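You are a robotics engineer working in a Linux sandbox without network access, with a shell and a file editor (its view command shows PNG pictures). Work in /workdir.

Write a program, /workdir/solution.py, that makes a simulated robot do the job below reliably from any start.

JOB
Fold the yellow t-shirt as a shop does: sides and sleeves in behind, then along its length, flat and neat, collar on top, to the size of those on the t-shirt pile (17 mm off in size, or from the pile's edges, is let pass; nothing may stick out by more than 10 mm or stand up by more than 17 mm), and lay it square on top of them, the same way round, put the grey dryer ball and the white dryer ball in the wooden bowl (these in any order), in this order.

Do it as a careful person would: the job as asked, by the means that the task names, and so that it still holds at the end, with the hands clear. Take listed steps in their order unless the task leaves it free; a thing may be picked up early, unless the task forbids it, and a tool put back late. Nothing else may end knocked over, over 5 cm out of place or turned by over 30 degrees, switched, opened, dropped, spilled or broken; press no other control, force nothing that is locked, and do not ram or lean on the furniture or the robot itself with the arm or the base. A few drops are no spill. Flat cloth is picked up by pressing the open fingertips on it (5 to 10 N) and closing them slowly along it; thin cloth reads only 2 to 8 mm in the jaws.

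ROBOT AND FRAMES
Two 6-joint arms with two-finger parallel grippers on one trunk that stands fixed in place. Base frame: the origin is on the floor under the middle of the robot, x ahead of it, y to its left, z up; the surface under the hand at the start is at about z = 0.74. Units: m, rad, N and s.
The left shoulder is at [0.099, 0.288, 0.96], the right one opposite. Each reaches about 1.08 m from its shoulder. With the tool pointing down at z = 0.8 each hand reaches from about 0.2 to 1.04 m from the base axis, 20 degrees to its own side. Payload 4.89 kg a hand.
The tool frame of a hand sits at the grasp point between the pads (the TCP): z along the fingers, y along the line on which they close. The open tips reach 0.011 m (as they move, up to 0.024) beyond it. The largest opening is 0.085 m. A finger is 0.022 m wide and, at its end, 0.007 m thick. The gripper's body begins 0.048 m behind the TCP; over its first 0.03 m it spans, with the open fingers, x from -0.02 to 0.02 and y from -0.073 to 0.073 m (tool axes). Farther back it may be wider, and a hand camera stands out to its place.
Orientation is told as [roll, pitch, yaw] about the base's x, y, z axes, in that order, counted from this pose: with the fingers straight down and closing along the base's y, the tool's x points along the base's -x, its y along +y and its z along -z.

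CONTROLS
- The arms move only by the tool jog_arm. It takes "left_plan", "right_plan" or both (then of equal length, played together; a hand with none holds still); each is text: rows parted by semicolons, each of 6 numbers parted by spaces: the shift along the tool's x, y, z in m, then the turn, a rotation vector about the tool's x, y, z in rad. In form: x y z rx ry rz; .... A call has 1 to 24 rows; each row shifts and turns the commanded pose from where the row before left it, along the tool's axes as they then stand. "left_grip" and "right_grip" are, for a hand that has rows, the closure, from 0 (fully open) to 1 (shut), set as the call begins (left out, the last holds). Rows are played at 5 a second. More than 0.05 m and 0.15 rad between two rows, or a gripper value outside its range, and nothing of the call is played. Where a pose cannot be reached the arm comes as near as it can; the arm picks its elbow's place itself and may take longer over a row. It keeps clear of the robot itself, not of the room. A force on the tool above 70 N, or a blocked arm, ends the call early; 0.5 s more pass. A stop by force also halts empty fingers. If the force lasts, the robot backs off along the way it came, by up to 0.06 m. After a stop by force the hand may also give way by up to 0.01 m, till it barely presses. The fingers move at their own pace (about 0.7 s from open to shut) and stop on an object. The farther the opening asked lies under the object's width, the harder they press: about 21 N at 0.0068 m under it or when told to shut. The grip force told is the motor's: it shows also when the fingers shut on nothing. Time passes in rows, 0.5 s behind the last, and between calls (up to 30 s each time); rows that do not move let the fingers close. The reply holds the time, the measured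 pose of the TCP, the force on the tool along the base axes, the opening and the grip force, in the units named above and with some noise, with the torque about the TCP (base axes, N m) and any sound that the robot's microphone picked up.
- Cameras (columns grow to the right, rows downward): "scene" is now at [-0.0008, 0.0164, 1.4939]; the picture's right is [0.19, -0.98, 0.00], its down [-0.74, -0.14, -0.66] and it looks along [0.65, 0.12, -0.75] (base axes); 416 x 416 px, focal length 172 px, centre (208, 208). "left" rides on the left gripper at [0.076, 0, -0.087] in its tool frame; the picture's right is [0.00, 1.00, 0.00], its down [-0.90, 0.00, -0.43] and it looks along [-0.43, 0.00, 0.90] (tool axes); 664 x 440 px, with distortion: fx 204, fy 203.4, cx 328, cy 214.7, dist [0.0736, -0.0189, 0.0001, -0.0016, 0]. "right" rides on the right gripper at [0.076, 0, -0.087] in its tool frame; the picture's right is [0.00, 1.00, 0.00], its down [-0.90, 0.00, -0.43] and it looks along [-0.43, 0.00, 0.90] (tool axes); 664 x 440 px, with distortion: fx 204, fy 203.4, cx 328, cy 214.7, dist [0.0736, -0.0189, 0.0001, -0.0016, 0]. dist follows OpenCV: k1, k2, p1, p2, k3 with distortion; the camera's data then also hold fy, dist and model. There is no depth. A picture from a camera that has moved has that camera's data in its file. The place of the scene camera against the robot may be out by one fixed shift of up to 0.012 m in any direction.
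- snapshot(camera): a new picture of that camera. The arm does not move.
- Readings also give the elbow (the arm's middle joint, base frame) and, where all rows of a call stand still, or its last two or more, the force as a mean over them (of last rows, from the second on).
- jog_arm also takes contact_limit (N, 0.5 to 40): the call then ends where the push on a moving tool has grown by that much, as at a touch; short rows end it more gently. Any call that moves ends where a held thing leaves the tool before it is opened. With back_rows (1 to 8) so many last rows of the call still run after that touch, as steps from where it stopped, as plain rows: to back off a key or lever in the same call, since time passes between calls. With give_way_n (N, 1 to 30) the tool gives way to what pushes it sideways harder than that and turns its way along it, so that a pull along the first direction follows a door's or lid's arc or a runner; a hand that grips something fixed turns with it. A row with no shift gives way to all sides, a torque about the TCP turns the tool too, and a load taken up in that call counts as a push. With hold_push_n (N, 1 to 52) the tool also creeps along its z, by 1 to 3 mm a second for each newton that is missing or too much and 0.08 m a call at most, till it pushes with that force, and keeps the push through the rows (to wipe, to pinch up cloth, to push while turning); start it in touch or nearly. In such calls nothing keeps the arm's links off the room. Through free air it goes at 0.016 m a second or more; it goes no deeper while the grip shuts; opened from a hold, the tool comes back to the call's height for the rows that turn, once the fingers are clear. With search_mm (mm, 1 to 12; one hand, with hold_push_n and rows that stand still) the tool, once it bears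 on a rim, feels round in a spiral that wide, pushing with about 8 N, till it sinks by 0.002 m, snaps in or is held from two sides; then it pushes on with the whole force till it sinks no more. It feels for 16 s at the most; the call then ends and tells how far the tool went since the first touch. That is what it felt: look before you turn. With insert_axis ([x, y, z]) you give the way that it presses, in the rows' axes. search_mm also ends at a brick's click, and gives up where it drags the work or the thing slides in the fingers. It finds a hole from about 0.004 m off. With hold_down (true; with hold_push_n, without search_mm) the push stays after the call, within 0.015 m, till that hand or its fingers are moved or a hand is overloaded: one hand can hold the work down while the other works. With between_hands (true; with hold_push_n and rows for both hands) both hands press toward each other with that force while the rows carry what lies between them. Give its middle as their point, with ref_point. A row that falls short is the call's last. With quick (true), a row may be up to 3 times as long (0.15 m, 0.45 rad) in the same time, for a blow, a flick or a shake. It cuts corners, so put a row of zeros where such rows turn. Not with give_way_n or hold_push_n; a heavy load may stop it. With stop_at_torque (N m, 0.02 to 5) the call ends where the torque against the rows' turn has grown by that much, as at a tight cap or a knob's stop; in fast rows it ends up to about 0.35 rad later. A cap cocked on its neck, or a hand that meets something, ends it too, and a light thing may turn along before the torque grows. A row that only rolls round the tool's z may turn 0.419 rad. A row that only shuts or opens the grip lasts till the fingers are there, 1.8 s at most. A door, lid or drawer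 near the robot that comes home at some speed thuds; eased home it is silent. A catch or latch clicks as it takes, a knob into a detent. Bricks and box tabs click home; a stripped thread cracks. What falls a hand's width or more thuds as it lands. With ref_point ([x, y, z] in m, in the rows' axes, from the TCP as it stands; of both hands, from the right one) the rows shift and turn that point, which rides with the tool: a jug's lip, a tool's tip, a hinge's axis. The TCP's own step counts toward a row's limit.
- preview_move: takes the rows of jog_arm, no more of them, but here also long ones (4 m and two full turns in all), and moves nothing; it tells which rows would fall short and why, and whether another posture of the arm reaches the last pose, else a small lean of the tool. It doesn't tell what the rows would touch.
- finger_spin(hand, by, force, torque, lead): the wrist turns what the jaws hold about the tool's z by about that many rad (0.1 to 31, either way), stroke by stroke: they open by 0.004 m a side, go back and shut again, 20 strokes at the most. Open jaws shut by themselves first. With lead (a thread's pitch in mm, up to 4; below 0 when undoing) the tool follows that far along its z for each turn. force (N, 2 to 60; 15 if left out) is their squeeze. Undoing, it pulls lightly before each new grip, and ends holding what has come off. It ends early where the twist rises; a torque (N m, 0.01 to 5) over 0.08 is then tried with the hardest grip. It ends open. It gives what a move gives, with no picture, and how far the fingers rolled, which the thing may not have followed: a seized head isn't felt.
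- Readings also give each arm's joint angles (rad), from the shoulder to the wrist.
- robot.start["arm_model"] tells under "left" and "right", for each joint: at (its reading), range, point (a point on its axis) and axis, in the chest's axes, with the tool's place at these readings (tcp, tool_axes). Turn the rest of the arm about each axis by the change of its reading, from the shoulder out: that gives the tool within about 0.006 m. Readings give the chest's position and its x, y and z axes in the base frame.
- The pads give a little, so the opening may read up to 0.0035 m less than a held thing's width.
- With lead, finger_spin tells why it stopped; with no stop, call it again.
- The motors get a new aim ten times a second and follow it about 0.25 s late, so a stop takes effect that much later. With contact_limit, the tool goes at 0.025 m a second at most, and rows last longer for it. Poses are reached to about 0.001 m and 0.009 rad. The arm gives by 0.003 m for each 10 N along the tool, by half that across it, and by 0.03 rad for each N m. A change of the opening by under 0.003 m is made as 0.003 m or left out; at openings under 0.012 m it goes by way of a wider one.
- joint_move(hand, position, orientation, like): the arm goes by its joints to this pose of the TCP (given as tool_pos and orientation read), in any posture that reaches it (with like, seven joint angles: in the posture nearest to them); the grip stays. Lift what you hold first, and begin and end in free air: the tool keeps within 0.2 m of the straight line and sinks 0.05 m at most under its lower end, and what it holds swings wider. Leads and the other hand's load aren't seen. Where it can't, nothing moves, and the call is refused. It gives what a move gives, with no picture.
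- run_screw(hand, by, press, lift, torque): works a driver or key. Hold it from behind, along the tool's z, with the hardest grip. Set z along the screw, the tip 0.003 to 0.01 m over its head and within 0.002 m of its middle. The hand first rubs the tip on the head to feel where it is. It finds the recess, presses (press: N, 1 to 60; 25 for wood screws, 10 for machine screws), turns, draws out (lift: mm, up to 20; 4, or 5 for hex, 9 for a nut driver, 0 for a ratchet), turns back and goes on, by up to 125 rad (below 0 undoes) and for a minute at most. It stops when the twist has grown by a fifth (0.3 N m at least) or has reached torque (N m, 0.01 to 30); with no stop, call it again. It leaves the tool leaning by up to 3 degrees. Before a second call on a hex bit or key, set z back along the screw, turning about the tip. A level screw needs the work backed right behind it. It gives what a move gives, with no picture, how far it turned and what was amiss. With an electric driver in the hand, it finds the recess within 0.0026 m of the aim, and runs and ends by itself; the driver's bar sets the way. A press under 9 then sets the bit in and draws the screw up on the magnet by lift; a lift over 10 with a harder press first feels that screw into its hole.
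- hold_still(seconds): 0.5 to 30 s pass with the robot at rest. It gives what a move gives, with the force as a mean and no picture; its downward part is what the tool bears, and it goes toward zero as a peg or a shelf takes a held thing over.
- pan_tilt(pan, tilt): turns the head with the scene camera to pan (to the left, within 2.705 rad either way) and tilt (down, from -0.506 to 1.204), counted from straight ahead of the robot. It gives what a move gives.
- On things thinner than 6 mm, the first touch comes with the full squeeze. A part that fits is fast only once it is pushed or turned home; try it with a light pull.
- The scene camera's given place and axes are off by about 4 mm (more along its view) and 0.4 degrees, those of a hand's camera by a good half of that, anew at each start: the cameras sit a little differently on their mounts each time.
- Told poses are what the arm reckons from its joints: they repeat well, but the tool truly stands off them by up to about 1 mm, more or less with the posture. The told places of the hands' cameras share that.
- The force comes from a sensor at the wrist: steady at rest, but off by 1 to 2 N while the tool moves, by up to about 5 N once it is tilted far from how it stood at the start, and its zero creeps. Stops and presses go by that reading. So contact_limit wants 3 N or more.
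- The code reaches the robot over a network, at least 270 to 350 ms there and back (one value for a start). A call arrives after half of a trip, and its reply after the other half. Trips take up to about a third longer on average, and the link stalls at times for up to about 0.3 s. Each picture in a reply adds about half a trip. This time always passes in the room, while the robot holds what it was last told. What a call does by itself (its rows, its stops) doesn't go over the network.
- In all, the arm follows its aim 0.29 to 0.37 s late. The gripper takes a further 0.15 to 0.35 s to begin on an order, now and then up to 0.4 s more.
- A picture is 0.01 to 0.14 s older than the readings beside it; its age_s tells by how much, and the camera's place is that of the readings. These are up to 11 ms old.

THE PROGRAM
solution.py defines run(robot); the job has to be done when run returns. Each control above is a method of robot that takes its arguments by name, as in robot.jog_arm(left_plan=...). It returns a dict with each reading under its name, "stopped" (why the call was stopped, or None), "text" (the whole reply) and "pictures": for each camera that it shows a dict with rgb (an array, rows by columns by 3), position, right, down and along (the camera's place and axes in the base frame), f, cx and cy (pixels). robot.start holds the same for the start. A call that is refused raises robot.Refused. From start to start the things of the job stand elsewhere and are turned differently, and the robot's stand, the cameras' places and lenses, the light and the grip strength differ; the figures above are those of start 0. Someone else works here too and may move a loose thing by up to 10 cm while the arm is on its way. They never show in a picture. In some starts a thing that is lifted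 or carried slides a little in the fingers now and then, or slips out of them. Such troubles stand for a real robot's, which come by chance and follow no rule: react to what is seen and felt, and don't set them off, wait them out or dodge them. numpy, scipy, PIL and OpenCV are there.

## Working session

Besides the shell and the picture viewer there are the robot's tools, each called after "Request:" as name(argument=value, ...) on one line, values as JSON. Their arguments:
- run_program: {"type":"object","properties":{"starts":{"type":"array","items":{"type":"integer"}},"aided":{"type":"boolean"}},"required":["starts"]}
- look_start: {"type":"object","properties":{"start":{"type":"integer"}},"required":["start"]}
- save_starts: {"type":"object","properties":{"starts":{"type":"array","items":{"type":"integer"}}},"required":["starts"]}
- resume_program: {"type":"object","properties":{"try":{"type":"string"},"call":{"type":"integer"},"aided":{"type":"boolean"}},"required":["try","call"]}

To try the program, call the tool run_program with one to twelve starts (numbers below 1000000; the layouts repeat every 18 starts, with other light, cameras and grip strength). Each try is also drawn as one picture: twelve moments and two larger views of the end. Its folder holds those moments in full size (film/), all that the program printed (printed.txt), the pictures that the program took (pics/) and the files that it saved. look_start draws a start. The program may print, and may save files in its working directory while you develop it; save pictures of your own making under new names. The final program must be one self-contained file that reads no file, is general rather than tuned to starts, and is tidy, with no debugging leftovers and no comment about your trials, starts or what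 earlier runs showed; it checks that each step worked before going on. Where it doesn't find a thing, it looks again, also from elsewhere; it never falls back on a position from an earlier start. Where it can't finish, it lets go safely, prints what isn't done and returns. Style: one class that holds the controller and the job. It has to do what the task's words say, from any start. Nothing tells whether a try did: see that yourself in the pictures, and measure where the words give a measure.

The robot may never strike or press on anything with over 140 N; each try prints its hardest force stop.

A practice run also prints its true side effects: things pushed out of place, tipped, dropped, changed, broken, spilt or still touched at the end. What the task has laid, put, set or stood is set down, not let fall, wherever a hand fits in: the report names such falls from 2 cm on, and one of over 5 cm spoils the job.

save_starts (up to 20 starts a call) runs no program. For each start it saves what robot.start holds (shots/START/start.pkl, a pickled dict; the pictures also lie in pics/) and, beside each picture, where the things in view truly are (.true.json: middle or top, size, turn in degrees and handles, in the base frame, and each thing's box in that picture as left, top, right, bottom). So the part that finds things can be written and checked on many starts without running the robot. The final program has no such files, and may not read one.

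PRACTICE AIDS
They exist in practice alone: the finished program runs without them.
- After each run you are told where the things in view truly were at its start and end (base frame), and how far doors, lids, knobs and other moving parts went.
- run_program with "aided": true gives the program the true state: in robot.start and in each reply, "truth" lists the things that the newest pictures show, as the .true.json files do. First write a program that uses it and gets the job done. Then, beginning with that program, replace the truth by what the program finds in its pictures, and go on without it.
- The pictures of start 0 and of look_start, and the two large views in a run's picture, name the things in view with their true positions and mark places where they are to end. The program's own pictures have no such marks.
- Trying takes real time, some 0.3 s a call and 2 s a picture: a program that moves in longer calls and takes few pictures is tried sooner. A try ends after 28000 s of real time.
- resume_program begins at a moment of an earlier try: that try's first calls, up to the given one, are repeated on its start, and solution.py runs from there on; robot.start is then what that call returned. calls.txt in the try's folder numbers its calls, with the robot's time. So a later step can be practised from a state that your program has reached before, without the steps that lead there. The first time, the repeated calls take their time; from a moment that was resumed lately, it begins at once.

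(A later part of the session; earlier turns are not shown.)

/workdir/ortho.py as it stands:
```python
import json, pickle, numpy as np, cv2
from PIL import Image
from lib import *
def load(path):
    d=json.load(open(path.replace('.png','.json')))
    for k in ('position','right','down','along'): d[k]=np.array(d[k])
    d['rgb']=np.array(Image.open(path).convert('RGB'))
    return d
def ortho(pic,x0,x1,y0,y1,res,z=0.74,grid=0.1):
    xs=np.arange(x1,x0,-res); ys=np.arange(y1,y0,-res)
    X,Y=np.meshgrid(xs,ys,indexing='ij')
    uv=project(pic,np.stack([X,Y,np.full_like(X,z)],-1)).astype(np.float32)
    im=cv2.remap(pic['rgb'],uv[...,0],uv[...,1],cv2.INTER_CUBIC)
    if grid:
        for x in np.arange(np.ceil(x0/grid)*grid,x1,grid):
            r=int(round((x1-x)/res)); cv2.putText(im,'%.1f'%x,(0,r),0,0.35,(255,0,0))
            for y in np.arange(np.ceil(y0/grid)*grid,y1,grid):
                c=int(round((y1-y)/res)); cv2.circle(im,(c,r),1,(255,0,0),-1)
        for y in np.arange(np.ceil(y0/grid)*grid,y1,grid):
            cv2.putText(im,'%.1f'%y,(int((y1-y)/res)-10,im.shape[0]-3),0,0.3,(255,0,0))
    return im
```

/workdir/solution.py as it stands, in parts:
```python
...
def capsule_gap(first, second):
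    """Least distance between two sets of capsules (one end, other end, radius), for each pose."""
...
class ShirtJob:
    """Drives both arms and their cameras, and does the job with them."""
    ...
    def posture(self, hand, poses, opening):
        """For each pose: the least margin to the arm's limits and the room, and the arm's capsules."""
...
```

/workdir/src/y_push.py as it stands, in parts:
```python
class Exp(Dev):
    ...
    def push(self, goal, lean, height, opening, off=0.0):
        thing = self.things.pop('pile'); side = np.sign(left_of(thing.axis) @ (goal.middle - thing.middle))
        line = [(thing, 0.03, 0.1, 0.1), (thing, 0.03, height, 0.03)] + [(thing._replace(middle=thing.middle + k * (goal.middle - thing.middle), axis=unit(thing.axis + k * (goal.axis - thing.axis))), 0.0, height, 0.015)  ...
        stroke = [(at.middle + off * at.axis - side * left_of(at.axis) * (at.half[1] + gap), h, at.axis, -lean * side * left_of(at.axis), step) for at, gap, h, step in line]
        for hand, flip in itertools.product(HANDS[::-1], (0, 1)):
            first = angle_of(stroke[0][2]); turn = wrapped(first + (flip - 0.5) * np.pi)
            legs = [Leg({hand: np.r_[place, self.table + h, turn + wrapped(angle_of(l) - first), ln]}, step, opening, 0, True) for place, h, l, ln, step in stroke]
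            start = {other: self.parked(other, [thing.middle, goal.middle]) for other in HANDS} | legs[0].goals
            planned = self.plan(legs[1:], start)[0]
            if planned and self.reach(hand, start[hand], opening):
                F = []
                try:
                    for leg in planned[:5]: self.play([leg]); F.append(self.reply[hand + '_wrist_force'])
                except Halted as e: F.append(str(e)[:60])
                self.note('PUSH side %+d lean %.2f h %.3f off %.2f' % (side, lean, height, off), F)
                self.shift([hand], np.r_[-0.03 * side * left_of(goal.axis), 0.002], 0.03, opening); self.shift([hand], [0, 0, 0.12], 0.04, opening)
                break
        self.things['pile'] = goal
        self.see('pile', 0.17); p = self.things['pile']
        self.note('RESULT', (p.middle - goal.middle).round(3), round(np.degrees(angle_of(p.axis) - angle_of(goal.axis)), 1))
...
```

```bash
cd /workdir; for d in runs/024_start*; do grep -h "PUSH\|RESULT" $d/log.txt | paste - - | sed "s/^/${d##*start} /" | cut -c1-260; done | sort -k4,4 -k6,6 -k8,8 | sed 's/PUSH side//; s/RESULT/->/'
```

```text
103  +1 lean 0.10 h 0.002 off 0.00 [[0.2, -0.6, 0.4], [0.3, -1.0, 0.7], [-0.1, -1.1, -0.1], [-0.3, -0.8, 0.5], [0.1, -0.8, 0.0]]	-> [-0.005  0.009] 4.8
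13  +1 lean 0.10 h 0.002 off 0.00 [[0.3, -0.2, 0.9], [0.1, -1.4, 0.6], [0.2, -1.2, 0.5], [-0.2, -1.5, 0.6], [0.1, -1.4, 0.2]]	-> [-0.006  0.011] 2.7
61  +1 lean 0.10 h 0.002 off 0.00 [[0.4, 0.2, -0.2], [0.3, -0.2, 0.1], [0.6, -0.6, 0.0], [0.3, -0.4, -0.2], [0.3, -0.9, 0.6]]	-> [-0.01   0.005] 4.7
67  +1 lean 0.10 h 0.002 off 0.00 [[0.4, 0.2, -0.1], [0.0, -1.0, -0.2], [-0.2, -1.0, 0.0], [0.0, -0.9, 0.4], [-0.6, -0.9, -0.3]]	-> [-0.008  0.005] 4.0
7  +1 lean 0.10 h 0.002 off 0.00 [[0.6, 0.1, -0.7], [0.3, -0.7, -1.1], [0.2, -1.1, -0.2], [0.8, -0.6, -1.5], [0.3, -0.5, -0.7]]	-> [-0.01   0.007] 1.8
97  +1 lean 0.10 h 0.002 off 0.00 [[0.2, 0.3, 0.2], [0.1, -1.1, -0.3], [-0.2, -1.2, 0.1], [0.4, -0.6, 0.1], [-0.2, -0.9, -0.2]]	-> [-0.012  0.01 ] 5.4
13  +1 lean 0.25 h 0.002 off 0.00 [[-0.1, -0.1, 1.2], [0.1, -0.8, 0.6], [0.4, -1.1, 0.4], [0.4, -1.2, 0.8], [0.1, -1.4, 1.1]]	-> [-0.008  0.005] 2.5
43  +1 lean 0.25 h 0.002 off 0.00 [[-0.5, -0.2, 0.8], [-0.5, -0.8, 0.1], [-0.1, -0.5, 0.0], [-0.8, -0.8, 0.7], [-0.4, -1.0, 0.4]]	-> [-0.015  0.004] 5.4
49  +1 lean 0.25 h 0.002 off 0.00 [[1.3, 0.7, 0.0], [1.3, -1.3, 0.6], [0.3, -1.3, 0.1], [1.1, -0.8, 0.1], [0.8, -1.0, 0.6]]	-> [-0.008  0.003] 3.4
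61  +1 lean 0.25 h 0.002 off 0.00 [[0.0, 0.3, 0.2], [-0.1, 0.3, -0.1], [0.2, -0.3, 0.4], [0.1, -0.2, -0.6], [0.2, -0.4, -0.4]]	-> [-0.01  0.  ] 4.0
67  +1 lean 0.25 h 0.002 off 0.00 [[-0.4, -0.1, -0.1], [0.0, -0.6, -0.9], [-0.2, -1.8, 0.1], [0.1, -1.5, -0.4], [-0.6, -1.3, -0.8]]	-> [-0.006  0.001] 4.1
7  +1 lean 0.25 h 0.002 off 0.00 [[0.1, 0.1, -0.4], [1.3, -0.1, -0.8], [0.3, -0.5, -1.5], [0.8, -0.6, -1.5], [1.0, -1.5, -1.0]]	-> [-0.02   0.002] 3.7
25  +1 lean 0.25 h 0.006 off 0.00 [[0.3, -0.5, 0.3], [0.4, -1.0, -0.2], [-0.3, -1.2, 0.0], [0.3, -0.9, -0.2], [0.6, -0.9, -0.4]]	-> [-0.011  0.005] 5.1
31  +1 lean 0.25 h 0.006 off 0.00 [[0.4, 0.4, 0.5], [-0.4, -0.3, 0.9], [0.1, -0.3, 0.2], [0.2, -0.1, -0.3], [-0.1, -0.9, -0.1]]	-> [-0.007  0.006] 5.0
61  +1 lean 0.25 h 0.006 off 0.00 [[0.0, -0.1, 0.3], [0.2, -0.9, -0.1], [0.1, -0.6, -0.2], [-0.1, -0.5, 0.2], [0.0, -0.9, -0.5]]	-> [-0.014  0.004] 4.4
67  +1 lean 0.25 h 0.006 off 0.00 [[0.2, -0.6, -0.2], [0.0, -0.8, -1.0], [0.5, -0.9, -0.2], [-0.6, -1.3, -0.8], [-0.4, -0.7, -0.6]]	-> [-0.008  0.005] 4.6
85  +1 lean 0.25 h 0.006 off 0.00 [[0.5, -0.2, -1.4], [0.7, -0.8, -0.8], [0.6, -0.8, -1.1], [-0.5, -1.2, -0.6], [-0.1, -0.6, -1.1]]	-> [-0.003  0.003] 1.7
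103  +1 lean 0.45 h 0.001 off 0.00 [[0.3, -0.5, 0.3], [0.2, -0.9, -0.6], [0.0, -0.9, -0.2], [-0.2, -0.8, -0.1], [-0.3, -1.1, -0.1]]	-> [-0.004 -0.003] 3.7
25  +1 lean 0.45 h 0.001 off 0.00 [[-0.6, -0.5, 0.8], [-0.1, -1.7, -0.1], [-0.3, -1.2, 0.5], [0.2, -1.3, 0.3], [-0.2, -1.0, 0.5]]	-> [-0.014  0.002] 4.4
31  +1 lean 0.45 h 0.001 off 0.00 [[0.3, -0.2, 0.3], [0.4, -0.5, -0.3], [-0.1, -0.2, -0.7], [-0.3, -0.7, -0.3], [0.1, -0.3, -0.7]]	-> [-0.008  0.001] 4.6
97  +1 lean 0.45 h 0.001 off 0.00 [[-0.3, -0.4, 0.0], [-0.3, -0.9, -0.1], [-0.2, -1.2, -0.2], [-0.3, -1.5, -0.7], [-0.3, -1.3, -0.5]]	-> [-0.009 -0.001] 4.2
13  +1 lean 0.45 h 0.004 off 0.00 [[0.1, -0.1, 1.6], [0.0, -0.9, 1.2], [-0.6, -3.3, 6.0], [-0.8, -5.2, 8.4], [-1.3, -4.2, 8.2]]	-> [0.002 0.01 ] 8.8
25  +1 lean 0.45 h 0.004 off 0.00 [[-0.2, -0.4, 0.3], [-0.9, -1.1, 1.5], [-0.4, -1.3, 1.5], [-0.5, -3.2, 4.4], [0.1, -1.5, 0.6]]	-> [-0.011 -0.002] 4.4
7  +1 lean 0.45 h 0.004 off 0.00 [[0.5, -0.1, -1.2], [1.6, -0.4, -0.1], [0.7, -3.3, 2.8], [0.5, -2.2, 3.0], [0.0, -3.1, 5.4]]	-> [-0.006  0.005] 8.0
85  +1 lean 0.45 h 0.004 off 0.00 [[0.6, -0.7, -1.7], [1.1, -1.1, -2.5], [0.7, -1.7, -1.6], [-0.1, -0.8, -2.4], [0.1, -1.6, -1.4]]	-> [-0.003 -0.001] 0.5
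103  +1 lean 0.45 h 0.009 off 0.00 [[0.2, -0.1, 0.1], [-0.6, -2.1, 2.9], [-0.4, -1.5, 2.4], [0.2, -2.0, 2.8], [-0.1, -2.7, 2.8]]	-> [-0.003 -0.003] 2.2
43  +1 lean 0.45 h 0.009 off 0.00 [[-0.9, 0.5, 1.0], [-0.5, -3.6, 5.1], [-0.2, -11.1, 18.8], [-0.8, -9.3, 17.9], [-0.6, -9.6, 18.6]]	-> [-0.032 -0.014] 10.5
49  +1 lean 0.45 h 0.009 off 0.00 [[0.7, -1.1, -0.1], [0.0, -4.1, 4.5], [0.4, -2.1, 4.3], [-0.7, -3.7, 4.0], [0.8, -3.6, 4.1]]	-> [-0.     0.001] 2.0
79  +1 lean 0.45 h 0.009 off 0.00 [[-1.0, -0.1, 0.1], [-1.0, -2.1, 1.9], [-0.9, -1.7, 1.2], [-0.7, -1.3, 0.1], [-0.8, -2.6, 3.1]]	-> [-0.01   0.007] 4.3
85  +1 lean 0.45 h 0.009 off 0.00 [[0.6, -0.3, -1.9], [0.8, -2.4, 2.0], [0.4, -3.1, 1.2], [-1.7, -7.3, 8.9], [-0.4, -13.9, 21.6]]	-> [-0.007 -0.013] 9.9
97  +1 lean 0.45 h 0.009 off 0.00 [[-0.1, -0.8, 0.2], [0.6, -2.6, 3.2], [0.3, -8.0, 10.9], [-1.7, -10.2, 27.5], [-1.2, -12.1, 22.7]]	-> [-0.001 -0.02 ] 1.9
103  -1 lean 0.10 h 0.002 off -0.01 [[0.0, -0.5, 0.4], [-0.3, 0.7, 0.1], [-0.2, 0.7, -0.4], [0.0, -0.1, 0.3], [0.0, 0.4, 0.5]]	-> [ 0.008 -0.005] 0.3
13  -1 lean 0.10 h 0.002 off -0.01 [[0.0, -0.5, 0.3], [0.1, 0.6, 0.3], [0.0, 0.5, 0.3], [-0.2, 0.9, 0.2], [-0.2, 0.6, 0.1]]	-> [0.003 0.001] -2.1
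61  -1 lean 0.10 h 0.002 off -0.01 [[0.4, 0.0, 0.0], [-0.2, 0.8, 0.2], [0.0, 0.7, 0.2], [0.1, 1.0, 0.2], [-0.2, 1.1, -0.1]]	-> [ 0.018 -0.001] -0.0
67  -1 lean 0.10 h 0.002 off -0.01 [[0.6, -0.4, 0.8], [0.3, 0.4, 0.1], [-0.5, 1.0, 0.8], [0.2, 0.5, 0.8], [-0.5, 0.4, 0.5]]	-> [ 0.007 -0.006] -0.3
7  -1 lean 0.10 h 0.002 off -0.01 [[-0.1, 0.2, 0.1], [-0.4, 1.3, 0.4], [-0.4, 1.0, -0.3], [0.7, 1.8, 0.1], [-0.4, 1.1, -0.5]]	-> [ 0.01  -0.001] -3.1
97  -1 lean 0.10 h 0.002 off -0.01 [[-0.2, 0.7, -0.4], [0.2, 1.2, 0.1], [-1.0, 1.7, -0.3], [-0.4, 1.4, 0.1], [-0.1, 1.8, -0.8]]	-> [0.018 0.   ] 0.2
13  -1 lean 0.25 h 0.002 off -0.01 [[0.2, -0.4, 0.0], [0.0, 0.5, -0.5], [-0.1, 0.6, 0.5], [-0.2, 1.1, 0.2], [0.0, 0.1, -0.1]]	-> [0.002 0.002] -1.8
43  -1 lean 0.25 h 0.002 off -0.01 [[0.1, 0.3, -0.7], [-0.2, 0.9, 0.2], [0.3, 0.9, -0.4], [-0.3, 1.5, 0.0], [0.4, 0.9, -0.5]]	-> [0.014 0.003] 0.6
49  -1 lean 0.25 h 0.002 off -0.01 [[1.1, 0.7, 0.1], [0.6, 2.4, 0.4], [0.9, 1.7, 0.1], [2.1, 1.0, -0.9], [0.8, 1.7, -0.1]]	-> [0.007 0.001] -1.3
61  -1 lean 0.25 h 0.002 off -0.01 [[0.0, 0.0, 0.4], [0.4, 0.4, 0.3], [0.7, 0.9, 0.3], [0.6, 0.6, 0.1], [0.2, 0.5, 0.3]]	-> [ 0.016 -0.001] 0.8
67  -1 lean 0.25 h 0.002 off -0.01 [[-0.5, -0.4, 0.5], [0.6, 1.0, 0.3], [0.3, 0.4, 0.8], [-0.4, 0.3, 0.9], [0.3, 0.5, 0.5]]	-> [ 0.009 -0.   ] -2.4
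7  -1 lean 0.25 h 0.002 off -0.01 [[-0.4, -0.4, -0.6], [-0.4, 1.6, 0.9], [-0.4, 1.0, -0.2], [-0.4, 0.8, 0.0], [-0.5, 1.0, -0.9]]	-> [0.009 0.001] -1.4
25  -1 lean 0.25 h 0.006 off -0.01 [[0.6, 0.6, 1.2], [1.0, 1.8, 0.4], [-0.3, 1.3, 0.6], [-0.3, 2.1, 1.1], [0.7, 1.2, -0.1]]	-> [0.018 0.003] 0.9
31  -1 lean 0.25 h 0.006 off -0.01 [[0.1, 0.8, 0.9], [-0.5, 4.9, 6.4], [-0.8, 6.6, 10.8], [1.2, 8.8, 14.6], [0.0, 11.5, 17.7]]	-> [0.038 0.022] 24.7
61  -1 lean 0.25 h 0.006 off -0.01 [[0.4, 0.0, 0.5], [-0.1, 1.1, 1.1], [-0.1, 1.1, 0.6], [0.1, 0.1, 1.5], [0.2, 0.9, 0.6]]	-> [0.016 0.001] -0.2
67  -1 lean 0.25 h 0.006 off -0.01 [[0.2, 0.5, 1.2], [0.1, 1.0, 0.3], [0.3, 0.6, 1.2], [0.1, 1.0, 1.5], [0.4, 0.8, 1.4]]	-> [ 0.008 -0.002] 0.5
85  -1 lean 0.25 h 0.006 off -0.01 [[-0.3, 0.0, 0.6], [-0.5, 1.5, 2.1], [0.3, 0.8, 0.8], [0.7, 0.8, 0.9], [-0.2, 0.8, 1.1]]	-> [-0.  0.] -1.7
103  -1 lean 0.45 h 0.001 off -0.01 [[-0.1, -0.2, -0.4], [-0.5, 0.1, -0.1], [-1.0, 0.9, 0.0], [0.5, 0.2, -0.5], [-0.4, 0.6, -0.2]]	-> [ 0.005 -0.001] -0.5
25  -1 lean 0.45 h 0.001 off -0.01 [[0.4, 0.6, 1.5], [0.1, 1.8, 1.3], [0.0, 1.7, 0.7], [1.3, 0.4, 0.6], [0.3, 1.6, 1.1]]	-> [0.015 0.007] 0.6
31  -1 lean 0.45 h 0.001 off -0.01 [[0.4, 1.3, 1.2], [-0.5, 2.1, 1.9], [0.2, 1.9, 1.2], [-0.7, 2.0, 1.7], [-0.1, 2.3, 1.2]]	-> [0.008 0.003] 0.6
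97  -1 lean 0.45 h 0.001 off -0.01 [[-0.1, 0.7, -0.2], [0.1, 2.6, 1.0], [-0.2, 1.2, -0.5], [0.0, 1.6, -0.5], [0.0, 2.0, -0.5]]	-> [0.015 0.005] -0.4
13  -1 lean 0.45 h 0.004 off -0.01 [[0.0, -1.0, -0.4], [0.0, 2.7, 3.7], [-0.6, 4.7, 7.4], [1.0, 6.7, 13.3], [0.7, 10.4, 18.4]]	-> [0.018 0.017] 13.7
25  -1 lean 0.45 h 0.004 off -0.01 [[0.6, 0.8, 1.6], [0.1, 5.2, 6.7], [1.2, 4.4, 6.4], [1.9, 10.0, 17.6], 'stopped in row 5 (right hand): the force on the tool passed ']	-> [0.017 0.068] 9.7
7  -1 lean 0.45 h 0.004 off -0.01 [[0.1, 0.7, 0.6], [-1.6, 2.5, 3.1], [-0.1, 5.6, 9.1], [0.6, 8.0, 13.4], [1.5, 11.8, 19.3]]	-> [0.019 0.019] 17.0
85  -1 lean 0.45 h 0.004 off -0.01 [[-0.1, 0.2, 1.1], [-0.1, 1.0, 1.2], [-0.1, 1.9, 1.0], [-0.5, 1.3, 1.6], [0.3, 1.1, 1.2]]	-> [-0.002  0.001] -3.4
103  -1 lean 0.45 h 0.009 off -0.01 [[-0.4, -0.5, 0.0], [0.5, 3.5, 4.9], [0.5, 7.5, 12.9], 'stopped in row 7 (right hand): the force on the tool passed ']	-> [-0.006  0.154] -1.3
49  -1 lean 0.45 h 0.009 off -0.01 [[0.9, -0.1, -0.1], [0.0, 6.0, 6.7], [0.5, 11.2, 18.4], [1.0, 7.8, 11.6], [0.5, 9.4, 13.3]]	
79  -1 lean 0.45 h 0.009 off -0.01 [[0.6, 1.0, 2.0], [0.2, 5.0, 7.7], 'stopped in row 8 (right hand): the force on the tool passed ']	
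85  -1 lean 0.45 h 0.009 off -0.01 [[0.3, 0.5, 1.3], [-0.1, 1.5, 1.6], [0.0, 6.1, 11.1], [1.2, 11.1, 19.7], [0.2, 11.4, 21.6]]	-> [0.024 0.023] 11.2
97  -1 lean 0.45 h 0.009 off -0.01 [[0.1, 0.6, -0.3], [-0.3, 1.5, -0.4], [1.0, 5.5, 8.6], 'stopped in row 7 (right hand): the force on the tool passed ']	-> [-0.001  0.138] -6.8
```

```bash
cd /workdir; export OMP_NUM_THREADS=1 OPENBLAS_NUM_THREADS=1; for s in 5 2 35 17 13 4; do echo == $s; awk '/^first moved/{n++} n==1' runs/025_start$s/log.txt | awk '/^box/{exit} {print}' | grep "first moved\|^\[" | grep -v "o0.085" | cut -c1-200 | head -24; done
```

```text
== 5
first moved [0.01   0.0081]
[1663] t 188.5 n10 o0.030  |l [0.631, -0.192, 0.76, 0.003, -0.3, -0.001] F0.7 w0.0304 |r [0.938, -0.099, 0.76, 0.003, -0.3, -0.001] F0.2 w0.0299
[1673] t 190.2 n4 o0.030  |l [0.631, -0.192, 0.74, 0.003, -0.3, -0.001] F4.1 w0.0304 |r [0.938, -0.099, 0.74, 0.003, -0.3, -0.001] F1.7 w0.0299
[1685] t 191.8 n3 o0.030  |l [0.631, -0.192, 0.74, 0.003, -0.3, -0.001] F4.7 w0.0304 |r [0.938, -0.099, 0.739, 0.003, -0.3, -0.001] F3.5 w0.0299
[1750] t 198.3 n4 o0.000  |l [0.631, -0.192, 0.739, 0.003, -0.3, -0.001] F6.2 w0.0009 |r [0.938, -0.099, 0.739, 0.003, -0.3, -0.001] F5.0 w0.0023
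[1767] t 199.9 n3 o0.000  |l [0.631, -0.192, 0.742, 0.003, -0.3, -0.001] F1.2 w0.0003 |r [0.938, -0.099, 0.742, 0.003, -0.3, -0.001] F0.5 w0.0023
[1781] t 201.4 n3 o0.040  |l [0.631, -0.192, 0.745, 0.003, -0.3, -0.001] F0.2 w0.0403 |r [0.938, -0.099, 0.745, 0.003, -0.3, -0.001] F-0.2 w0.0403
[1795] t 203.7 n6 o0.040  |l [0.631, -0.192, 0.88, 0.003, -0.24, 0.103] F0.0 w0.0403 |r [0.938, -0.099, 0.88, 0.003, -0.404, -0.061] F-0.4 w0.0403
[1806] t 210.2 n11 o0.038  |l [0.631, -0.197, 0.76, 0.003, -0.4, -0.001] F0.6 w0.0377 |r [0.938, -0.095, 0.76, 0.003, -0.4, -0.001] F0.0 w0.038
[1817] t 211.9 n4 o0.038  |l [0.631, -0.197, 0.74, 0.003, -0.4, -0.001] F4.8 w0.038 |r [0.938, -0.095, 0.74, 0.003, -0.4, -0.001] F1.4 w0.038
[1832] t 213.5 n3 o0.038  |l [0.631, -0.197, 0.74, 0.003, -0.4, -0.001] F4.7 w0.038 |r [0.938, -0.095, 0.739, 0.003, -0.4, -0.001] F3.6 w0.038
[1855] t 215.2 n4 o0.000  |l [0.631, -0.197, 0.739, 0.003, -0.4, -0.001] F6.5 w0.0023 |r [0.938, -0.095, 0.739, 0.003, -0.4, -0.001] F3.5 w0.0043
[1961] t 218.9 n14 o0.000  |l [0.631, 0.065, 0.752, 0.003, -0.4, -0.001] F1.5 w0.0023 |r [0.938, -0.035, 0.747, 0.003, -0.4, -0.001] F1.4 w0.0041
[2021] t 222.3 n9 o0.024  |l [0.631, 0.11, 0.852, 0.003, -0.4, -0.001] F-0.6 w0.0244 |r [0.938, 0.01, 0.847, 0.003, -0.4, -0.001] F-0.6 w0.0241
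== 2
first moved [0.0079 0.0111]
[1689] t 154.4 n11 o0.030  |l [0.574, -0.234, 0.76, -0.002, -0.2, 0.0] F0.4 w0.0304 |r [0.884, -0.139, 0.76, -0.002, -0.1, 0.0] F-0.3 w0.0304
[1698] t 156.1 n4 o0.030  |l [0.574, -0.234, 0.74, -0.002, -0.2, 0.0] F4.3 w0.0308 |r [0.884, -0.139, 0.74, -0.002, -0.1, 0.0] F3.9 w0.0304
[1728] t 159.1 n4 o0.000  |l [0.574, -0.234, 0.739, -0.002, -0.2, 0.0] F6.8 w0.0 |r [0.884, -0.139, 0.739, -0.002, -0.1, 0.0] F6.7 w0.0028
[1744] t 160.6 n3 o0.000  |l [0.574, -0.234, 0.742, -0.002, -0.2, 0.0] F2.4 w0.0 |r [0.884, -0.139, 0.742, -0.002, -0.1, 0.0] F2.4 w0.0028
[1758] t 162.2 n3 o0.040  |l [0.574, -0.234, 0.745, -0.002, -0.2, 0.0] F-0.3 w0.04 |r [0.884, -0.139, 0.745, -0.002, -0.1, 0.0] F-0.2 w0.04
[1770] t 164.3 n6 o0.040  |l [0.574, -0.234, 0.88, -0.002, -0.14, 0.104] F0.6 w0.04 |r [0.884, -0.139, 0.88, -0.002, -0.204, -0.06] F-0.8 w0.04
[1782] t 170.4 n10 o0.038  |l [0.574, -0.232, 0.76, -0.002, -0.1, 0.0] F-0.2 w0.0376 |r [0.894, -0.142, 0.76, -0.002, -0.1, 0.0] F-0.2 w0.0384
[1795] t 172.1 n4 o0.038  |l [0.574, -0.232, 0.74, -0.002, -0.1, 0.0] F5.6 w0.038 |r [0.894, -0.142, 0.74, -0.002, -0.1, 0.0] F3.7 w0.0384
[1897] t 178.7 n4 o0.000  |l [0.574, -0.232, 0.74, -0.002, -0.1, 0.0] F7.7 w0.0044 |r [0.894, -0.142, 0.739, -0.002, -0.1, 0.0] F5.2 w0.0032
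[1977] t 182.0 n12 o0.000  |l [0.574, 0.019, 0.752, -0.002, -0.1, 0.0] F0.3 w0.0044 |r [0.894, -0.072, 0.747, -0.002, -0.1, 0.0] F2.1 w0.0032
[2026] t 185.2 n9 o0.024  |l [0.574, 0.064, 0.852, -0.002, -0.1, 0.0] F0.4 w0.0244 |r [0.894, -0.027, 0.847, -0.002, -0.16, 0.104] F0.0 w0.0244
== 35
first moved [0.0121 0.009 ]
[1408] t 128.9 n10 o0.030  |l [0.679, -0.165, 0.76, 0.003, -0.4, -0.001] F0.6 w0.03 |r [0.967, -0.078, 0.76, 0.003, -0.4, -0.001] F0.0 w0.03
[1418] t 130.6 n4 o0.030  |l [0.679, -0.165, 0.74, 0.003, -0.4, -0.001] F5.5 w0.0303 |r [0.967, -0.078, 0.74, 0.003, -0.4, -0.001] F2.8 w0.03
[1430] t 132.2 n3 o0.030  |l [0.679, -0.165, 0.74, 0.003, -0.4, -0.001] F5.7 w0.0303 |r [0.967, -0.078, 0.739, 0.003, -0.4, -0.001] F3.9 w0.03
[1452] t 134.5 n4 o0.000  |l [0.679, -0.165, 0.739, 0.003, -0.4, -0.001] F7.6 w0.0 |r [0.967, -0.078, 0.739, 0.003, -0.4, -0.001] F4.3 w0.0022
[1466] t 136.0 n3 o0.000  |l [0.679, -0.165, 0.742, 0.003, -0.4, -0.001] F3.2 w0.0 |r [0.967, -0.078, 0.742, 0.003, -0.4, -0.001] F0.5 w0.0022
[1480] t 137.6 n3 o0.040  |l [0.679, -0.165, 0.745, 0.003, -0.4, -0.001] F0.8 w0.04 |r [0.967, -0.078, 0.745, 0.003, -0.4, -0.001] F-0.3 w0.0403
[1493] t 139.7 n6 o0.040  |l [0.679, -0.165, 0.88, 0.003, -0.4, -0.001] F0.6 w0.04 |r [0.967, -0.078, 0.88, 0.003, -0.504, -0.061] F0.5 w0.0403
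[1502] t 145.8 n10 o0.038  |l [0.679, -0.168, 0.76, 0.003, -0.4, -0.001] F0.7 w0.0385 |r [0.968, -0.079, 0.76, 0.003, -0.4, -0.001] F-0.6 w0.0377
[1512] t 147.6 n4 o0.038  |l [0.679, -0.168, 0.74, 0.003, -0.4, -0.001] F5.4 w0.0389 |r [0.968, -0.079, 0.74, 0.003, -0.4, -0.001] F3.1 w0.0381
[1537] t 149.9 n4 o0.000  |l [0.679, -0.168, 0.739, 0.003, -0.4, -0.001] F7.7 w0.0 |r [0.968, -0.079, 0.739, 0.003, -0.4, -0.001] F4.6 w0.0033
[1560] t 151.5 n3 o0.000  |l [0.679, -0.168, 0.742, 0.003, -0.4, -0.001] F3.3 w0.0 |r [0.968, -0.079, 0.742, 0.003, -0.4, -0.001] F0.8 w0.0033
[1580] t 153.0 n3 o0.040  |l [0.679, -0.168, 0.745, 0.003, -0.4, -0.001] F0.7 w0.04 |r [0.968, -0.079, 0.745, 0.003, -0.4, -0.001] F-0.5 w0.04
[1597] t 155.2 n6 o0.040  |l [0.679, -0.168, 0.88, 0.003, -0.46, 0.103] F0.6 w0.04 |r [0.968, -0.079, 0.88, 0.003, -0.46, -0.105] F-0.1 w0.04
[1611] t 161.2 n10 o0.046  |l [0.679, -0.173, 0.76, 0.003, -0.5, -0.001] F0.9 w0.0459 |r [0.97, -0.075, 0.76, 0.003, -0.5, -0.001] F-0.1 w0.0462
[1628] t 162.9 n4 o0.046  |l [0.679, -0.173, 0.74, 0.003, -0.5, -0.001] F6.8 w0.0462 |r [0.97, -0.075, 0.74, 0.003, -0.5, -0.001] F2.3 w0.0462
[1647] t 164.5 n3 o0.046  |l [0.679, -0.173, 0.74, 0.003, -0.5, -0.001] F6.5 w0.0462 |r [0.97, -0.075, 0.739, 0.003, -0.5, -0.001] F3.9 w0.0462
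[1679] t 167.4 n4 o0.000  |l [0.679, -0.173, 0.739, 0.003, -0.5, -0.001] F8.2 w0.0019 |r [0.97, -0.075, 0.739, 0.003, -0.5, -0.001] F3.7 w0.0044
[1754] t 171.1 n14 o0.000  |l [0.678, 0.086, 0.752, 0.003, -0.5, -0.001] F1.9 w0.0015 |r [0.97, -0.011, 0.747, 0.003, -0.5, -0.001] F1.1 w0.0044
[1794] t 174.5 n9 o0.024  |l [0.678, 0.131, 0.852, 0.003, -0.5, -0.001] F0.3 w0.0241 |r [0.97, 0.034, 0.847, 0.003, -0.56, -0.105] F-0.2 w0.0244
== 17
first moved [0.0166 0.01  ]
[1625] t 154.8 n10 o0.030  |l [0.68, -0.168, 0.76, 0.008, -0.4, -0.003] F1.1 w0.0296 |r [0.966, -0.076, 0.76, 0.008, -0.4, -0.003] F-0.2 w0.0296
[1638] t 156.7 n4 o0.030  |l [0.68, -0.168, 0.74, 0.008, -0.4, -0.003] F1.9 w0.0296 |r [0.966, -0.076, 0.74, 0.008, -0.4, -0.003] F3.3 w0.0296
[1654] t 158.3 n3 o0.030  |l [0.68, -0.168, 0.739, 0.008, -0.4, -0.003] F4.1 w0.0296 |r [0.966, -0.076, 0.74, 0.008, -0.4, -0.003] F4.2 w0.0296
[1704] t 164.9 n4 o0.000  |l [0.68, -0.168, 0.739, 0.008, -0.4, -0.003] F4.3 w0.0003 |r [0.966, -0.076, 0.739, 0.008, -0.4, -0.003] F4.4 w0.0019
[1722] t 166.5 n3 o0.000  |l [0.68, -0.168, 0.742, 0.008, -0.4, -0.003] F0.7 w0.0003 |r [0.966, -0.076, 0.742, 0.008, -0.4, -0.003] F1.8 w0.0019
[1739] t 168.1 n3 o0.040  |l [0.68, -0.168, 0.745, 0.008, -0.4, -0.003] F0.6 w0.0403 |r [0.966, -0.076, 0.745, 0.008, -0.4, -0.003] F0.4 w0.04
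[1751] t 170.3 n6 o0.040  |l [0.68, -0.168, 0.88, 0.008, -0.4, -0.003] F0.4 w0.0403 |r [0.966, -0.076, 0.88, 0.008, -0.504, -0.063] F-0.4 w0.04
[1760] t 176.6 n10 o0.038  |l [0.68, -0.163, 0.76, 0.008, -0.4, -0.003] F0.7 w0.0384 |r [0.991, -0.076, 0.76, 0.008, -0.6, -0.005] F0.1 w0.0381
[1770] t 178.4 n4 o0.038  |l [0.68, -0.163, 0.74, 0.008, -0.4, -0.003] F2.8 w0.0384 |r [0.991, -0.076, 0.74, 0.008, -0.6, -0.005] F3.1 w0.0381
[1782] t 180.0 n3 o0.038  |l [0.68, -0.163, 0.739, 0.008, -0.4, -0.003] F5.1 w0.0384 |r [0.991, -0.076, 0.739, 0.008, -0.6, -0.005] F5.6 w0.0384
[1974] t 186.6 n4 o0.000  |l [0.68, -0.163, 0.739, 0.008, -0.4, -0.003] F4.7 w0.0032 |r [0.991, -0.076, 0.739, 0.008, -0.6, -0.005] F5.0 w0.0024
[2081] t 189.9 n12 o0.000  |l [0.678, 0.092, 0.752, 0.008, -0.4, -0.003] F1.6 w0.0032 |r [0.991, 0.01, 0.747, 0.008, -0.6, -0.005] F1.8 w0.0024
[2117] t 193.1 n9 o0.024  |l [0.677, 0.137, 0.852, 0.008, -0.4, -0.003] F0.3 w0.024 |r [0.99, 0.055, 0.847, 0.008, -0.66, -0.109] F0.2 w0.0243
== 13
first moved [0.0145 0.0083]
[1517] t 146.4 n9 o0.030  |l [0.569, -0.261, 0.76, -0.022, -0.1, 0.002] F0.6 w0.03 |r [0.87, -0.183, 0.76, -0.022, 0.0, 0.0] F0.3 w0.03
[1531] t 148.2 n4 o0.030  |l [0.569, -0.261, 0.74, -0.022, -0.1, 0.002] F2.8 w0.03 |r [0.87, -0.183, 0.74, -0.022, 0.0, 0.0] F6.8 w0.0304
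[1551] t 149.9 n3 o0.030  |l [0.569, -0.261, 0.739, -0.022, -0.1, 0.002] F4.2 w0.03 |r [0.87, -0.183, 0.74, -0.022, 0.0, 0.0] F6.7 w0.0304
[1654] t 156.5 n4 o0.000  |l [0.569, -0.261, 0.739, -0.022, -0.1, 0.002] F6.5 w0.0028 |r [0.87, -0.183, 0.74, -0.022, 0.0, 0.0] F8.2 w0.0024
[1714] t 160.3 n14 o0.000  |l [0.575, 0.013, 0.752, -0.022, -0.1, 0.002] F1.4 w0.002 |r [0.873, -0.078, 0.747, -0.022, 0.0, 0.0] F2.9 w0.0024
[1746] t 163.5 n9 o0.024  |l [0.576, 0.058, 0.852, -0.022, -0.1, 0.002] F-0.4 w0.024 |r [0.874, -0.033, 0.847, -0.022, -0.104, -0.06] F0.5 w0.0244
== 4
first moved [0.0101 0.007 ]
[1462] t 116.0 n11 o0.030  |l [0.53, -0.237, 0.76, -0.001, 0.0, 0.0] F0.5 w0.03 |r [0.841, -0.141, 0.76, -0.001, 0.0, 0.0] F0.5 w0.03
[1473] t 117.9 n4 o0.030  |l [0.53, -0.237, 0.74, -0.001, 0.0, 0.0] F4.0 w0.0305 |r [0.841, -0.141, 0.74, -0.001, 0.0, 0.0] F5.8 w0.03
[1495] t 119.7 n4 o0.000  |l [0.53, -0.237, 0.739, -0.001, 0.0, 0.0] F7.4 w0.0025 |r [0.841, -0.141, 0.739, -0.001, 0.0, 0.0] F8.1 w0.0025
[1549] t 123.5 n14 o0.000  |l [0.53, 0.045, 0.752, -0.001, 0.0, 0.0] F0.3 w0.002 |r [0.841, -0.051, 0.747, -0.001, 0.0, 0.0] F1.4 w0.0025
[1596] t 126.8 n9 o0.024  |l [0.53, 0.09, 0.852, -0.001, 0.0, 0.0] F-0.6 w0.0241 |r [0.841, -0.006, 0.847, -0.001, 0.0, 0.0] F-0.4 w0.0244
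```

```bash
cd /workdir; export OMP_NUM_THREADS=1 OPENBLAS_NUM_THREADS=1; grep -n -B3 "short by\|broken off" runs/025_start17/log.txt runs/025_start35/log.txt | grep -v "ball\|shirt top\|blue\|bowl" | cut -c1-420; grep -c "short by" runs/02[1-5]*/log.txt | grep -v ":0"; awk '/^first moved/{exit} {print}' runs/025_start17/log.txt | tail -42 | grep "^\[\|plan" | cut -c1-200
```

```text
runs/025_start17/log.txt-92-SEEN
runs/025_start17/log.txt-93-fit 1.46 hem 1.00 neck 1.00 sleeves [0.95 1.  ] area 0.146 print 0 along 180
runs/025_start17/log.txt-94-plan (['left', 'right'], np.float64(2.58))
runs/025_start17/log.txt:95:[1432] t 108.6 n13 o0.030  |l [0.901, 0.271, 0.863, -0.003, -0.396, 0.048] F0.8 w0.0301 |r [0.676, 0.25, 0.869, 0.341, -0.473, -0.048] F-0.2 w0.0304 left hand out of reach, approached as far as the arm can: row 8 (row 8: the arm would meet the other arm; short by 0.053 m and 0.052 rad)
--
runs/025_start17/log.txt-102-SEEN
runs/025_start17/log.txt-103-plan (['left', 'right'], np.float64(2.92))
runs/025_start17/log.txt:104:[1441] t 114.8 n13 o0.038  |l [0.913, 0.254, 0.86, -0.008, -0.487, 0.197] F0.8 w0.0376 |r [0.689, 0.228, 0.888, 0.566, -0.421, -0.058] F-0.6 w0.0384 left hand out of reach, approached as far as the arm can: row 8 (row 8: the arm would meet the other arm; short by 0.038 m and 0.017 rad) right hand out of reach, approached as far as the arm can: row 8 (row 8: the arm would meet the other ar
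--
runs/025_start17/log.txt-111-SEEN
runs/025_start17/log.txt-112-plan (['left', 'right'], np.float64(2.6))
runs/025_start17/log.txt:113:[1451] t 121.4 n13 o0.046  |l [0.896, 0.264, 0.865, -0.007, -0.44, 0.126] F0.9 w0.0461 |r [0.683, 0.242, 0.866, 0.342, -0.451, -0.06] F0.0 w0.0461 left hand out of reach, approached as far as the arm can: row 8 (row 8: the arm would meet the other arm; short by 0.061 m and 0.07 rad)
--
runs/025_start35/log.txt-104-SEEN
runs/025_start35/log.txt-105-fit 1.48 hem 1.00 neck 1.00 sleeves [1. 1.] area 0.148 print 0 along 180
runs/025_start35/log.txt-106-plan (['left', 'right'], np.float64(2.58))
runs/025_start35/log.txt:107:[1207] t 98.7 n13 o0.030  |l [0.891, 0.285, 0.868, -0.004, -0.382, 0.045] F0.4 w0.0303 |r [0.676, 0.229, 0.907, 0.695, -0.438, -0.044] F-0.1 w0.0303 left hand out of reach, approached as far as the arm can: row 7 (row 7: the arm would meet the other arm; short by 0.009 m and 0.0 rad)
--
runs/025_start35/log.txt-113-SEEN
runs/025_start35/log.txt-114-plan (['left', 'right'], np.float64(2.58))
runs/025_start35/log.txt:115:[1219] t 104.9 n13 o0.038  |l [0.902, 0.273, 0.863, -0.001, -0.396, 0.049] F0.7 w0.0381 |r [0.676, 0.25, 0.87, 0.344, -0.473, -0.055] F-0.4 w0.0381 left hand out of reach, approached as far as the arm can: row 8 (row 8: the arm would meet the other arm; short by 0.054 m and 0.052 rad)
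runs/025_start17/log.txt:3
runs/025_start35/log.txt:2
[1451] t 121.4 n13 o0.046  |l [0.896, 0.264, 0.865, -0.007, -0.44, 0.126] F0.9 w0.0461 |r [0.683, 0.242, 0.866, 0.342, -0.451, -0.06] F0.0 w0.0461 left hand out of reach, approached as far as the arm 
[1455] t 124.4 n9 o0.085  |l [0.6, 0.524, 0.99, 0.0, 0.0, 0.0] F0.4 w0.0851 |r [0.733, 0.024, 1.151, 3.142, -0.104, -0.06] F0.0 w0.0851
[1461] t 128.0 n10 o0.085  |l [0.707, 0.324, 1.257, 0.0, -0.25, 0.0] F0.0 w0.0851 |r [0.6, -0.176, 0.99, 0.0, 0.0, 0.0] F0.0 w0.0851
[1465] t 130.5 n4 o0.085  |l [0.6, 0.182, 0.99, 0.0, 0.0, 0.0] F-0.3 w0.0851 |r [0.705, -0.318, 1.258, 0.0, -0.25, 0.0] F0.0 w0.0851
[1470] t 133.3 n4 o0.085  |l [0.6, 0.46, 0.99, 0.0, 0.0, 0.0] F0.1 w0.0851 |r [0.728, -0.04, 1.174, 0.0, -0.125, -0.217] F0.5 w0.0851
plan (['left', 'right'], np.float64(2.59))
[1479] t 137.0 n9 o0.046  |l [0.982, 0.195, 0.76, -0.008, -0.4, 0.003] F0.7 w0.0461 |r [0.678, 0.277, 0.76, -0.008, -0.6, 0.005] F-0.4 w0.0461
[1489] t 138.8 n4 o0.046  |l [0.982, 0.195, 0.74, -0.008, -0.4, 0.003] F4.7 w0.0464 |r [0.678, 0.277, 0.74, -0.008, -0.6, 0.005] F2.7 w0.0461
[1520] t 141.7 n4 o0.000  |l [0.982, 0.195, 0.739, -0.008, -0.4, 0.003] F7.2 w0.0032 |r [0.678, 0.277, 0.739, -0.008, -0.6, 0.005] F5.9 w0.0029
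[1567] t 145.1 n12 o0.000  |l [0.982, 0.133, 0.747, -0.008, -0.4, 0.003] F2.5 w0.0032 |r [0.676, 0.056, 0.752, -0.008, -0.6, 0.005] F1.3 w0.0024
[1612] t 148.4 n9 o0.024  |l [0.981, 0.088, 0.847, -0.008, -0.4, 0.003] F0.3 w0.024 |r [0.676, 0.011, 0.852, -0.008, -0.6, 0.005] F-0.7 w0.0237
[1616] t 150.8 n6 o0.085  |l [0.6, 0.419, 0.99, 0.0, 0.0, 0.0] F0.0 w0.0851 |r [0.786, -0.081, 1.074, -1.571, -0.0, -0.12] F-0.1 w0.0848
```

```bash
cd /workdir; export OMP_NUM_THREADS=1 OPENBLAS_NUM_THREADS=1; cat > gap.py <<'E'
import pickle,numpy as np,re,glob
exec(open('solution.py').read())
class R: start=pickle.load(open('shots/17/start.pkl','rb'))
c=ShirtJob(R); c.bounds=np.array([[0.54,-0.9],[1.3,0.6]])
names='hand fingers body cam link fore_end fore elbow upper base'.split()
def gap(l,r,o=0.03):
    A=c.posture('left',np.array(l),o)[1]; B=c.posture('right',np.array(r),o)[1]
    G=[(capsule_gap((A[0][:,i:i+1],A[1][:,i:i+1],A[2][i:i+1]),(B[0][:,j:j+1],B[1][:,j:j+1],B[2][j:j+1]))[0].round(3),names[i],names[j]) for i in range(10) for j in range(10)]
    return [(float(a),b,d) for a,b,d in sorted(G)[:3]]
for l,r in [([0.901,0.271,0.863,-0.003,-0.396,0.048],[0.676,0.25,0.869,0.341,-0.473,-0.048]),([0.913,0.254,0.86,-0.008,-0.487,0.197],[0.689,0.228,0.888,0.566,-0.421,-0.058]),([0.896,0.264,0.865,-0.007,-0.44,0.126],[0.683,0.242,0.866,0.342,-0.451,-0.06]),([0.891,0.285,0.868,-0.004,-0.382,0.045],[0.676,0.229,0.907,0.695,-0.438,-0.044]),
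 ([0.982,0.195,0.76,-0.008,-0.4,0.003],[0.678,0.277,0.76,-0.008,-0.6,0.005])]: print(gap(l,r))
out=[]
for f in glob.glob('runs/02[35]*/log.txt'):
    for line in open(f):
        m=re.findall(r'\|[lr] (\[[^\]]*\])',line)
        if len(m)==2 and 'short' not in line: 
            l,r=map(eval,m); g=capsule_gap(c.posture('left',np.array(l),0.03)[1],c.posture('right',np.array(r),0.03)[1])[0]
            if g<0.03: out.append((gap(l,r)[0],f[5:-8]))
from collections import Counter
for k in sorted(set((round(a[0],3),a[1],a[2]) for a,_ in out))[:40]: print(k)
E
python3 gap.py
```

```text
[(0.028, 'fore_end', 'hand'), (0.028, 'link', 'hand'), (0.053, 'fore_end', 'cam')]
[(0.015, 'fore_end', 'hand'), (0.015, 'link', 'hand'), (0.034, 'fore_end', 'cam')]
[(0.017, 'fore_end', 'hand'), (0.017, 'link', 'hand'), (0.045, 'fore_end', 'cam')]
[(0.02, 'fore_end', 'hand'), (0.02, 'link', 'hand'), (0.04, 'fore_end', 'cam')]
[(0.015, 'elbow', 'hand'), (0.021, 'upper', 'hand'), (0.027, 'fore', 'hand')]
(0.014, 'fore_end', 'elbow')
(0.015, 'elbow', 'hand')
(0.015, 'hand', 'fore')
(0.017, 'elbow', 'hand')
(0.017, 'hand', 'fore')
(0.018, 'fingers', 'upper')
(0.019, 'fore', 'hand')
(0.019, 'hand', 'fore')
(0.02, 'body', 'upper')
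(0.02, 'cam', 'hand')
(0.02, 'elbow', 'fore_end')
(0.02, 'fingers', 'upper')
(0.02, 'fore_end', 'elbow')
(0.02, 'hand', 'cam')
(0.02, 'hand', 'fore')
(0.021, 'elbow', 'fore_end')
(0.021, 'elbow', 'hand')
(0.021, 'fingers', 'upper')
(0.021, 'fore_end', 'elbow')
(0.021, 'hand', 'fore')
(0.022, 'elbow', 'fore_end')
(0.022, 'fingers', 'upper')
(0.022, 'fore', 'hand')
(0.022, 'fore_end', 'elbow')
(0.022, 'hand', 'fore')
(0.023, 'elbow', 'hand')
(0.023, 'fore', 'hand')
(0.023, 'hand', 'fore')
(0.024, 'fore', 'hand')
(0.024, 'fore_end', 'elbow')
(0.024, 'hand', 'cam')
(0.024, 'hand', 'fore')
(0.025, 'elbow', 'fore_end')
(0.025, 'hand', 'fore')
(0.026, 'elbow', 'fore_end')
(0.026, 'elbow', 'hand')
(0.026, 'fore', 'hand')
(0.026, 'fore_end', 'elbow')
(0.026, 'hand', 'fore')
(0.027, 'cam', 'hand')
```

```bash
cd /workdir; export OMP_NUM_THREADS=1 OPENBLAS_NUM_THREADS=1; tail -75 runs/025_start25/log.txt | grep -v "shirt top\|blue" | cut -c1-170; cat runs/025_start25/printed.txt; cat lastpics.py | head -20
```

```text
[3979] t 424.0 n2 o0.085  |l [0.635, 0.043, 0.873, 0.0, 0.12, 0.0] F-0.1 w0.0852 |r [0.6, -0.457, 0.99, 0.0, 0.0, 0.0] F0.4 w0.0852
  PIC#40 left
       grey dryer ball [0.553, 0.025, 0.771]
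       white dryer ball [0.593, 0.061, 0.771]
       wooden bowl [0.572, 0.044, 0.763]
[3985] t 426.5 n5 o0.085  |l [0.55, -0.073, 1.238, 0.0, 0.0, 0.0] F0.1 w0.0852 |r [0.55, -0.573, 0.99, 0.0, 0.0, 0.0] F0.8 w0.0852
  PIC#41 left
       grey dryer ball [0.553, 0.025, 0.771]
       white dryer ball [0.593, 0.061, 0.771]
[3992] t 428.9 n4 o0.085  |l [0.6, 0.15, 0.99, 0.0, 0.0, 0.0] F0.6 w0.0852 |r [0.609, -0.721, 1.234, 0.0, 0.12, 0.0] F0.0 w0.0852
  PIC#42 right
       grey dryer ball [0.553, 0.025, 0.771]
       white dryer ball [0.593, 0.061, 0.771]
       wooden bowl [0.572, 0.044, 0.763]
[3999] t 431.6 n6 o0.085  |l [0.551, -0.025, 1.113, -1.571, -0.0, -0.12] F-0.3 w0.0852 |r [0.551, -0.525, 0.99, 0.0, 0.0, 0.0] F0.9 w0.0852
  PIC#43 left
       grey dryer ball [0.553, 0.025, 0.771]
       white dryer ball [0.593, 0.061, 0.771]
       wooden bowl [0.572, 0.044, 0.763]
[4006] t 434.3 n6 o0.085  |l [0.55, 0.15, 0.99, 0.0, 0.0, 0.0] F0.4 w0.0852 |r [0.55, -0.457, 1.114, -1.571, -0.0, -0.12] F0.3 w0.0852
  PIC#44 right
       grey dryer ball [0.553, 0.025, 0.771]
       white dryer ball [0.593, 0.061, 0.771]
       wooden bowl [0.572, 0.044, 0.763]
[4013] t 437.0 n5 o0.085  |l [0.55, 0.15, 0.99, 0.0, 0.0, 0.0] F0.1 w0.0852 |r [0.55, -0.889, 1.114, -1.571, -0.0, -0.12] F0.6 w0.0852
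  PIC#45 right
       grey dryer ball [0.553, 0.025, 0.771]
       white dryer ball [0.593, 0.061, 0.771]
       wooden bowl [0.572, 0.044, 0.763]
[4020] t 439.7 n6 o0.085  |l [0.551, 0.028, 0.993, -1.571, -0.0, -0.12] F0.1 w0.0852 |r [0.551, -0.472, 0.99, 0.0, 0.0, 0.0] F0.2 w0.0852
  PIC#46 left
       grey dryer ball [0.553, 0.025, 0.771]
       white dryer ball [0.593, 0.061, 0.771]
       wooden bowl [0.572, 0.044, 0.763]
[4026] t 442.4 n6 o0.085  |l [0.55, 0.25, 0.99, 0.0, 0.0, 0.0] F0.2 w0.0852 |r [0.55, -0.175, 0.994, 1.571, 0.0, 0.12] F0.9 w0.0852
  PIC#47 right
       grey dryer ball [0.553, 0.025, 0.771]
       white dryer ball [0.593, 0.061, 0.771]
       wooden bowl [0.572, 0.044, 0.763]
[4031] t 444.7 n4 o0.085  |l [0.55, 0.15, 0.99, 0.0, 0.0, 0.0] F0.4 w0.0852 |r [0.55, -0.499, 0.994, 1.571, 0.0, 0.12] F0.4 w0.0852
  PIC#48 right
       grey dryer ball [0.553, 0.025, 0.771]
       white dryer ball [0.593, 0.061, 0.771]
       wooden bowl [0.572, 0.044, 0.763]
[4036] t 447.2 n4 o0.085  |l [0.55, 0.15, 0.99, 0.0, 0.0, 0.0] F0.3 w0.0852 |r [0.55, -0.823, 0.994, 1.571, 0.0, 0.12] F0.0 w0.0852
  PIC#49 right
       grey dryer ball [0.553, 0.025, 0.771]
       white dryer ball [0.593, 0.061, 0.771]
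       wooden bowl [0.572, 0.044, 0.763]
[4041] t 449.9 n6 o0.085  |l [0.634, 0.043, 0.873, 0.0, 0.12, 0.0] F0.7 w0.0852 |r [0.6, -0.457, 0.99, 0.0, 0.0, 0.0] F0.6 w0.0852
  PIC#50 left
       grey dryer ball [0.553, 0.025, 0.771]
       white dryer ball [0.593, 0.061, 0.771]
       wooden bowl [0.572, 0.044, 0.763]
[4046] t 452.3 n4 o0.085  |l [0.45, 0.294, 1.04, 0.0, 0.0, 0.0] F-0.2 w0.0852 |r [0.45, -0.294, 1.04, 0.0, 0.0, 0.0] F0.6 w0.0852
A go at putting the pile back ended early: the pile could not be moved.
A go at putting the balls in the bowl ended early: a ball is not in the bowl.
A go at putting the balls in the bowl ended early: not all things of the job are in sight.
import sys,glob,re
from ortho import *; from mont import mont
def dirs(run): return sorted(glob.glob(f'runs/{run}_*'),key=lambda d:int(re.findall(r'\d+',d)[-1]))
def hand_pics(d): return sorted(p for p in glob.glob(d+'/pics/*.png') if 'scene' not in p and '/000_' not in p)
def crop(path,half=0.3,res=0.0015):
    pic=load(path); m=yellow(pic['rgb'])
    if m.sum()<10: return np.zeros((int(2*half/res),)*2+(3,),np.uint8)
    v,u=np.nonzero(m); P=on_plane(pic,np.c_[u,v][::7],0.745); c=(P.max(0)+P.min(0))/2
    return ortho(pic,c[0]-half,c[0]+half,c[1]-half,c[1]+half,res,0.745)
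if __name__=='__main__':
    k=int(sys.argv[2]); D=dirs(sys.argv[1])
    mont([crop(hand_pics(d)[k]) for d in D],'v/a.png',cols=4,labels=[d[5:] for d in D])
```

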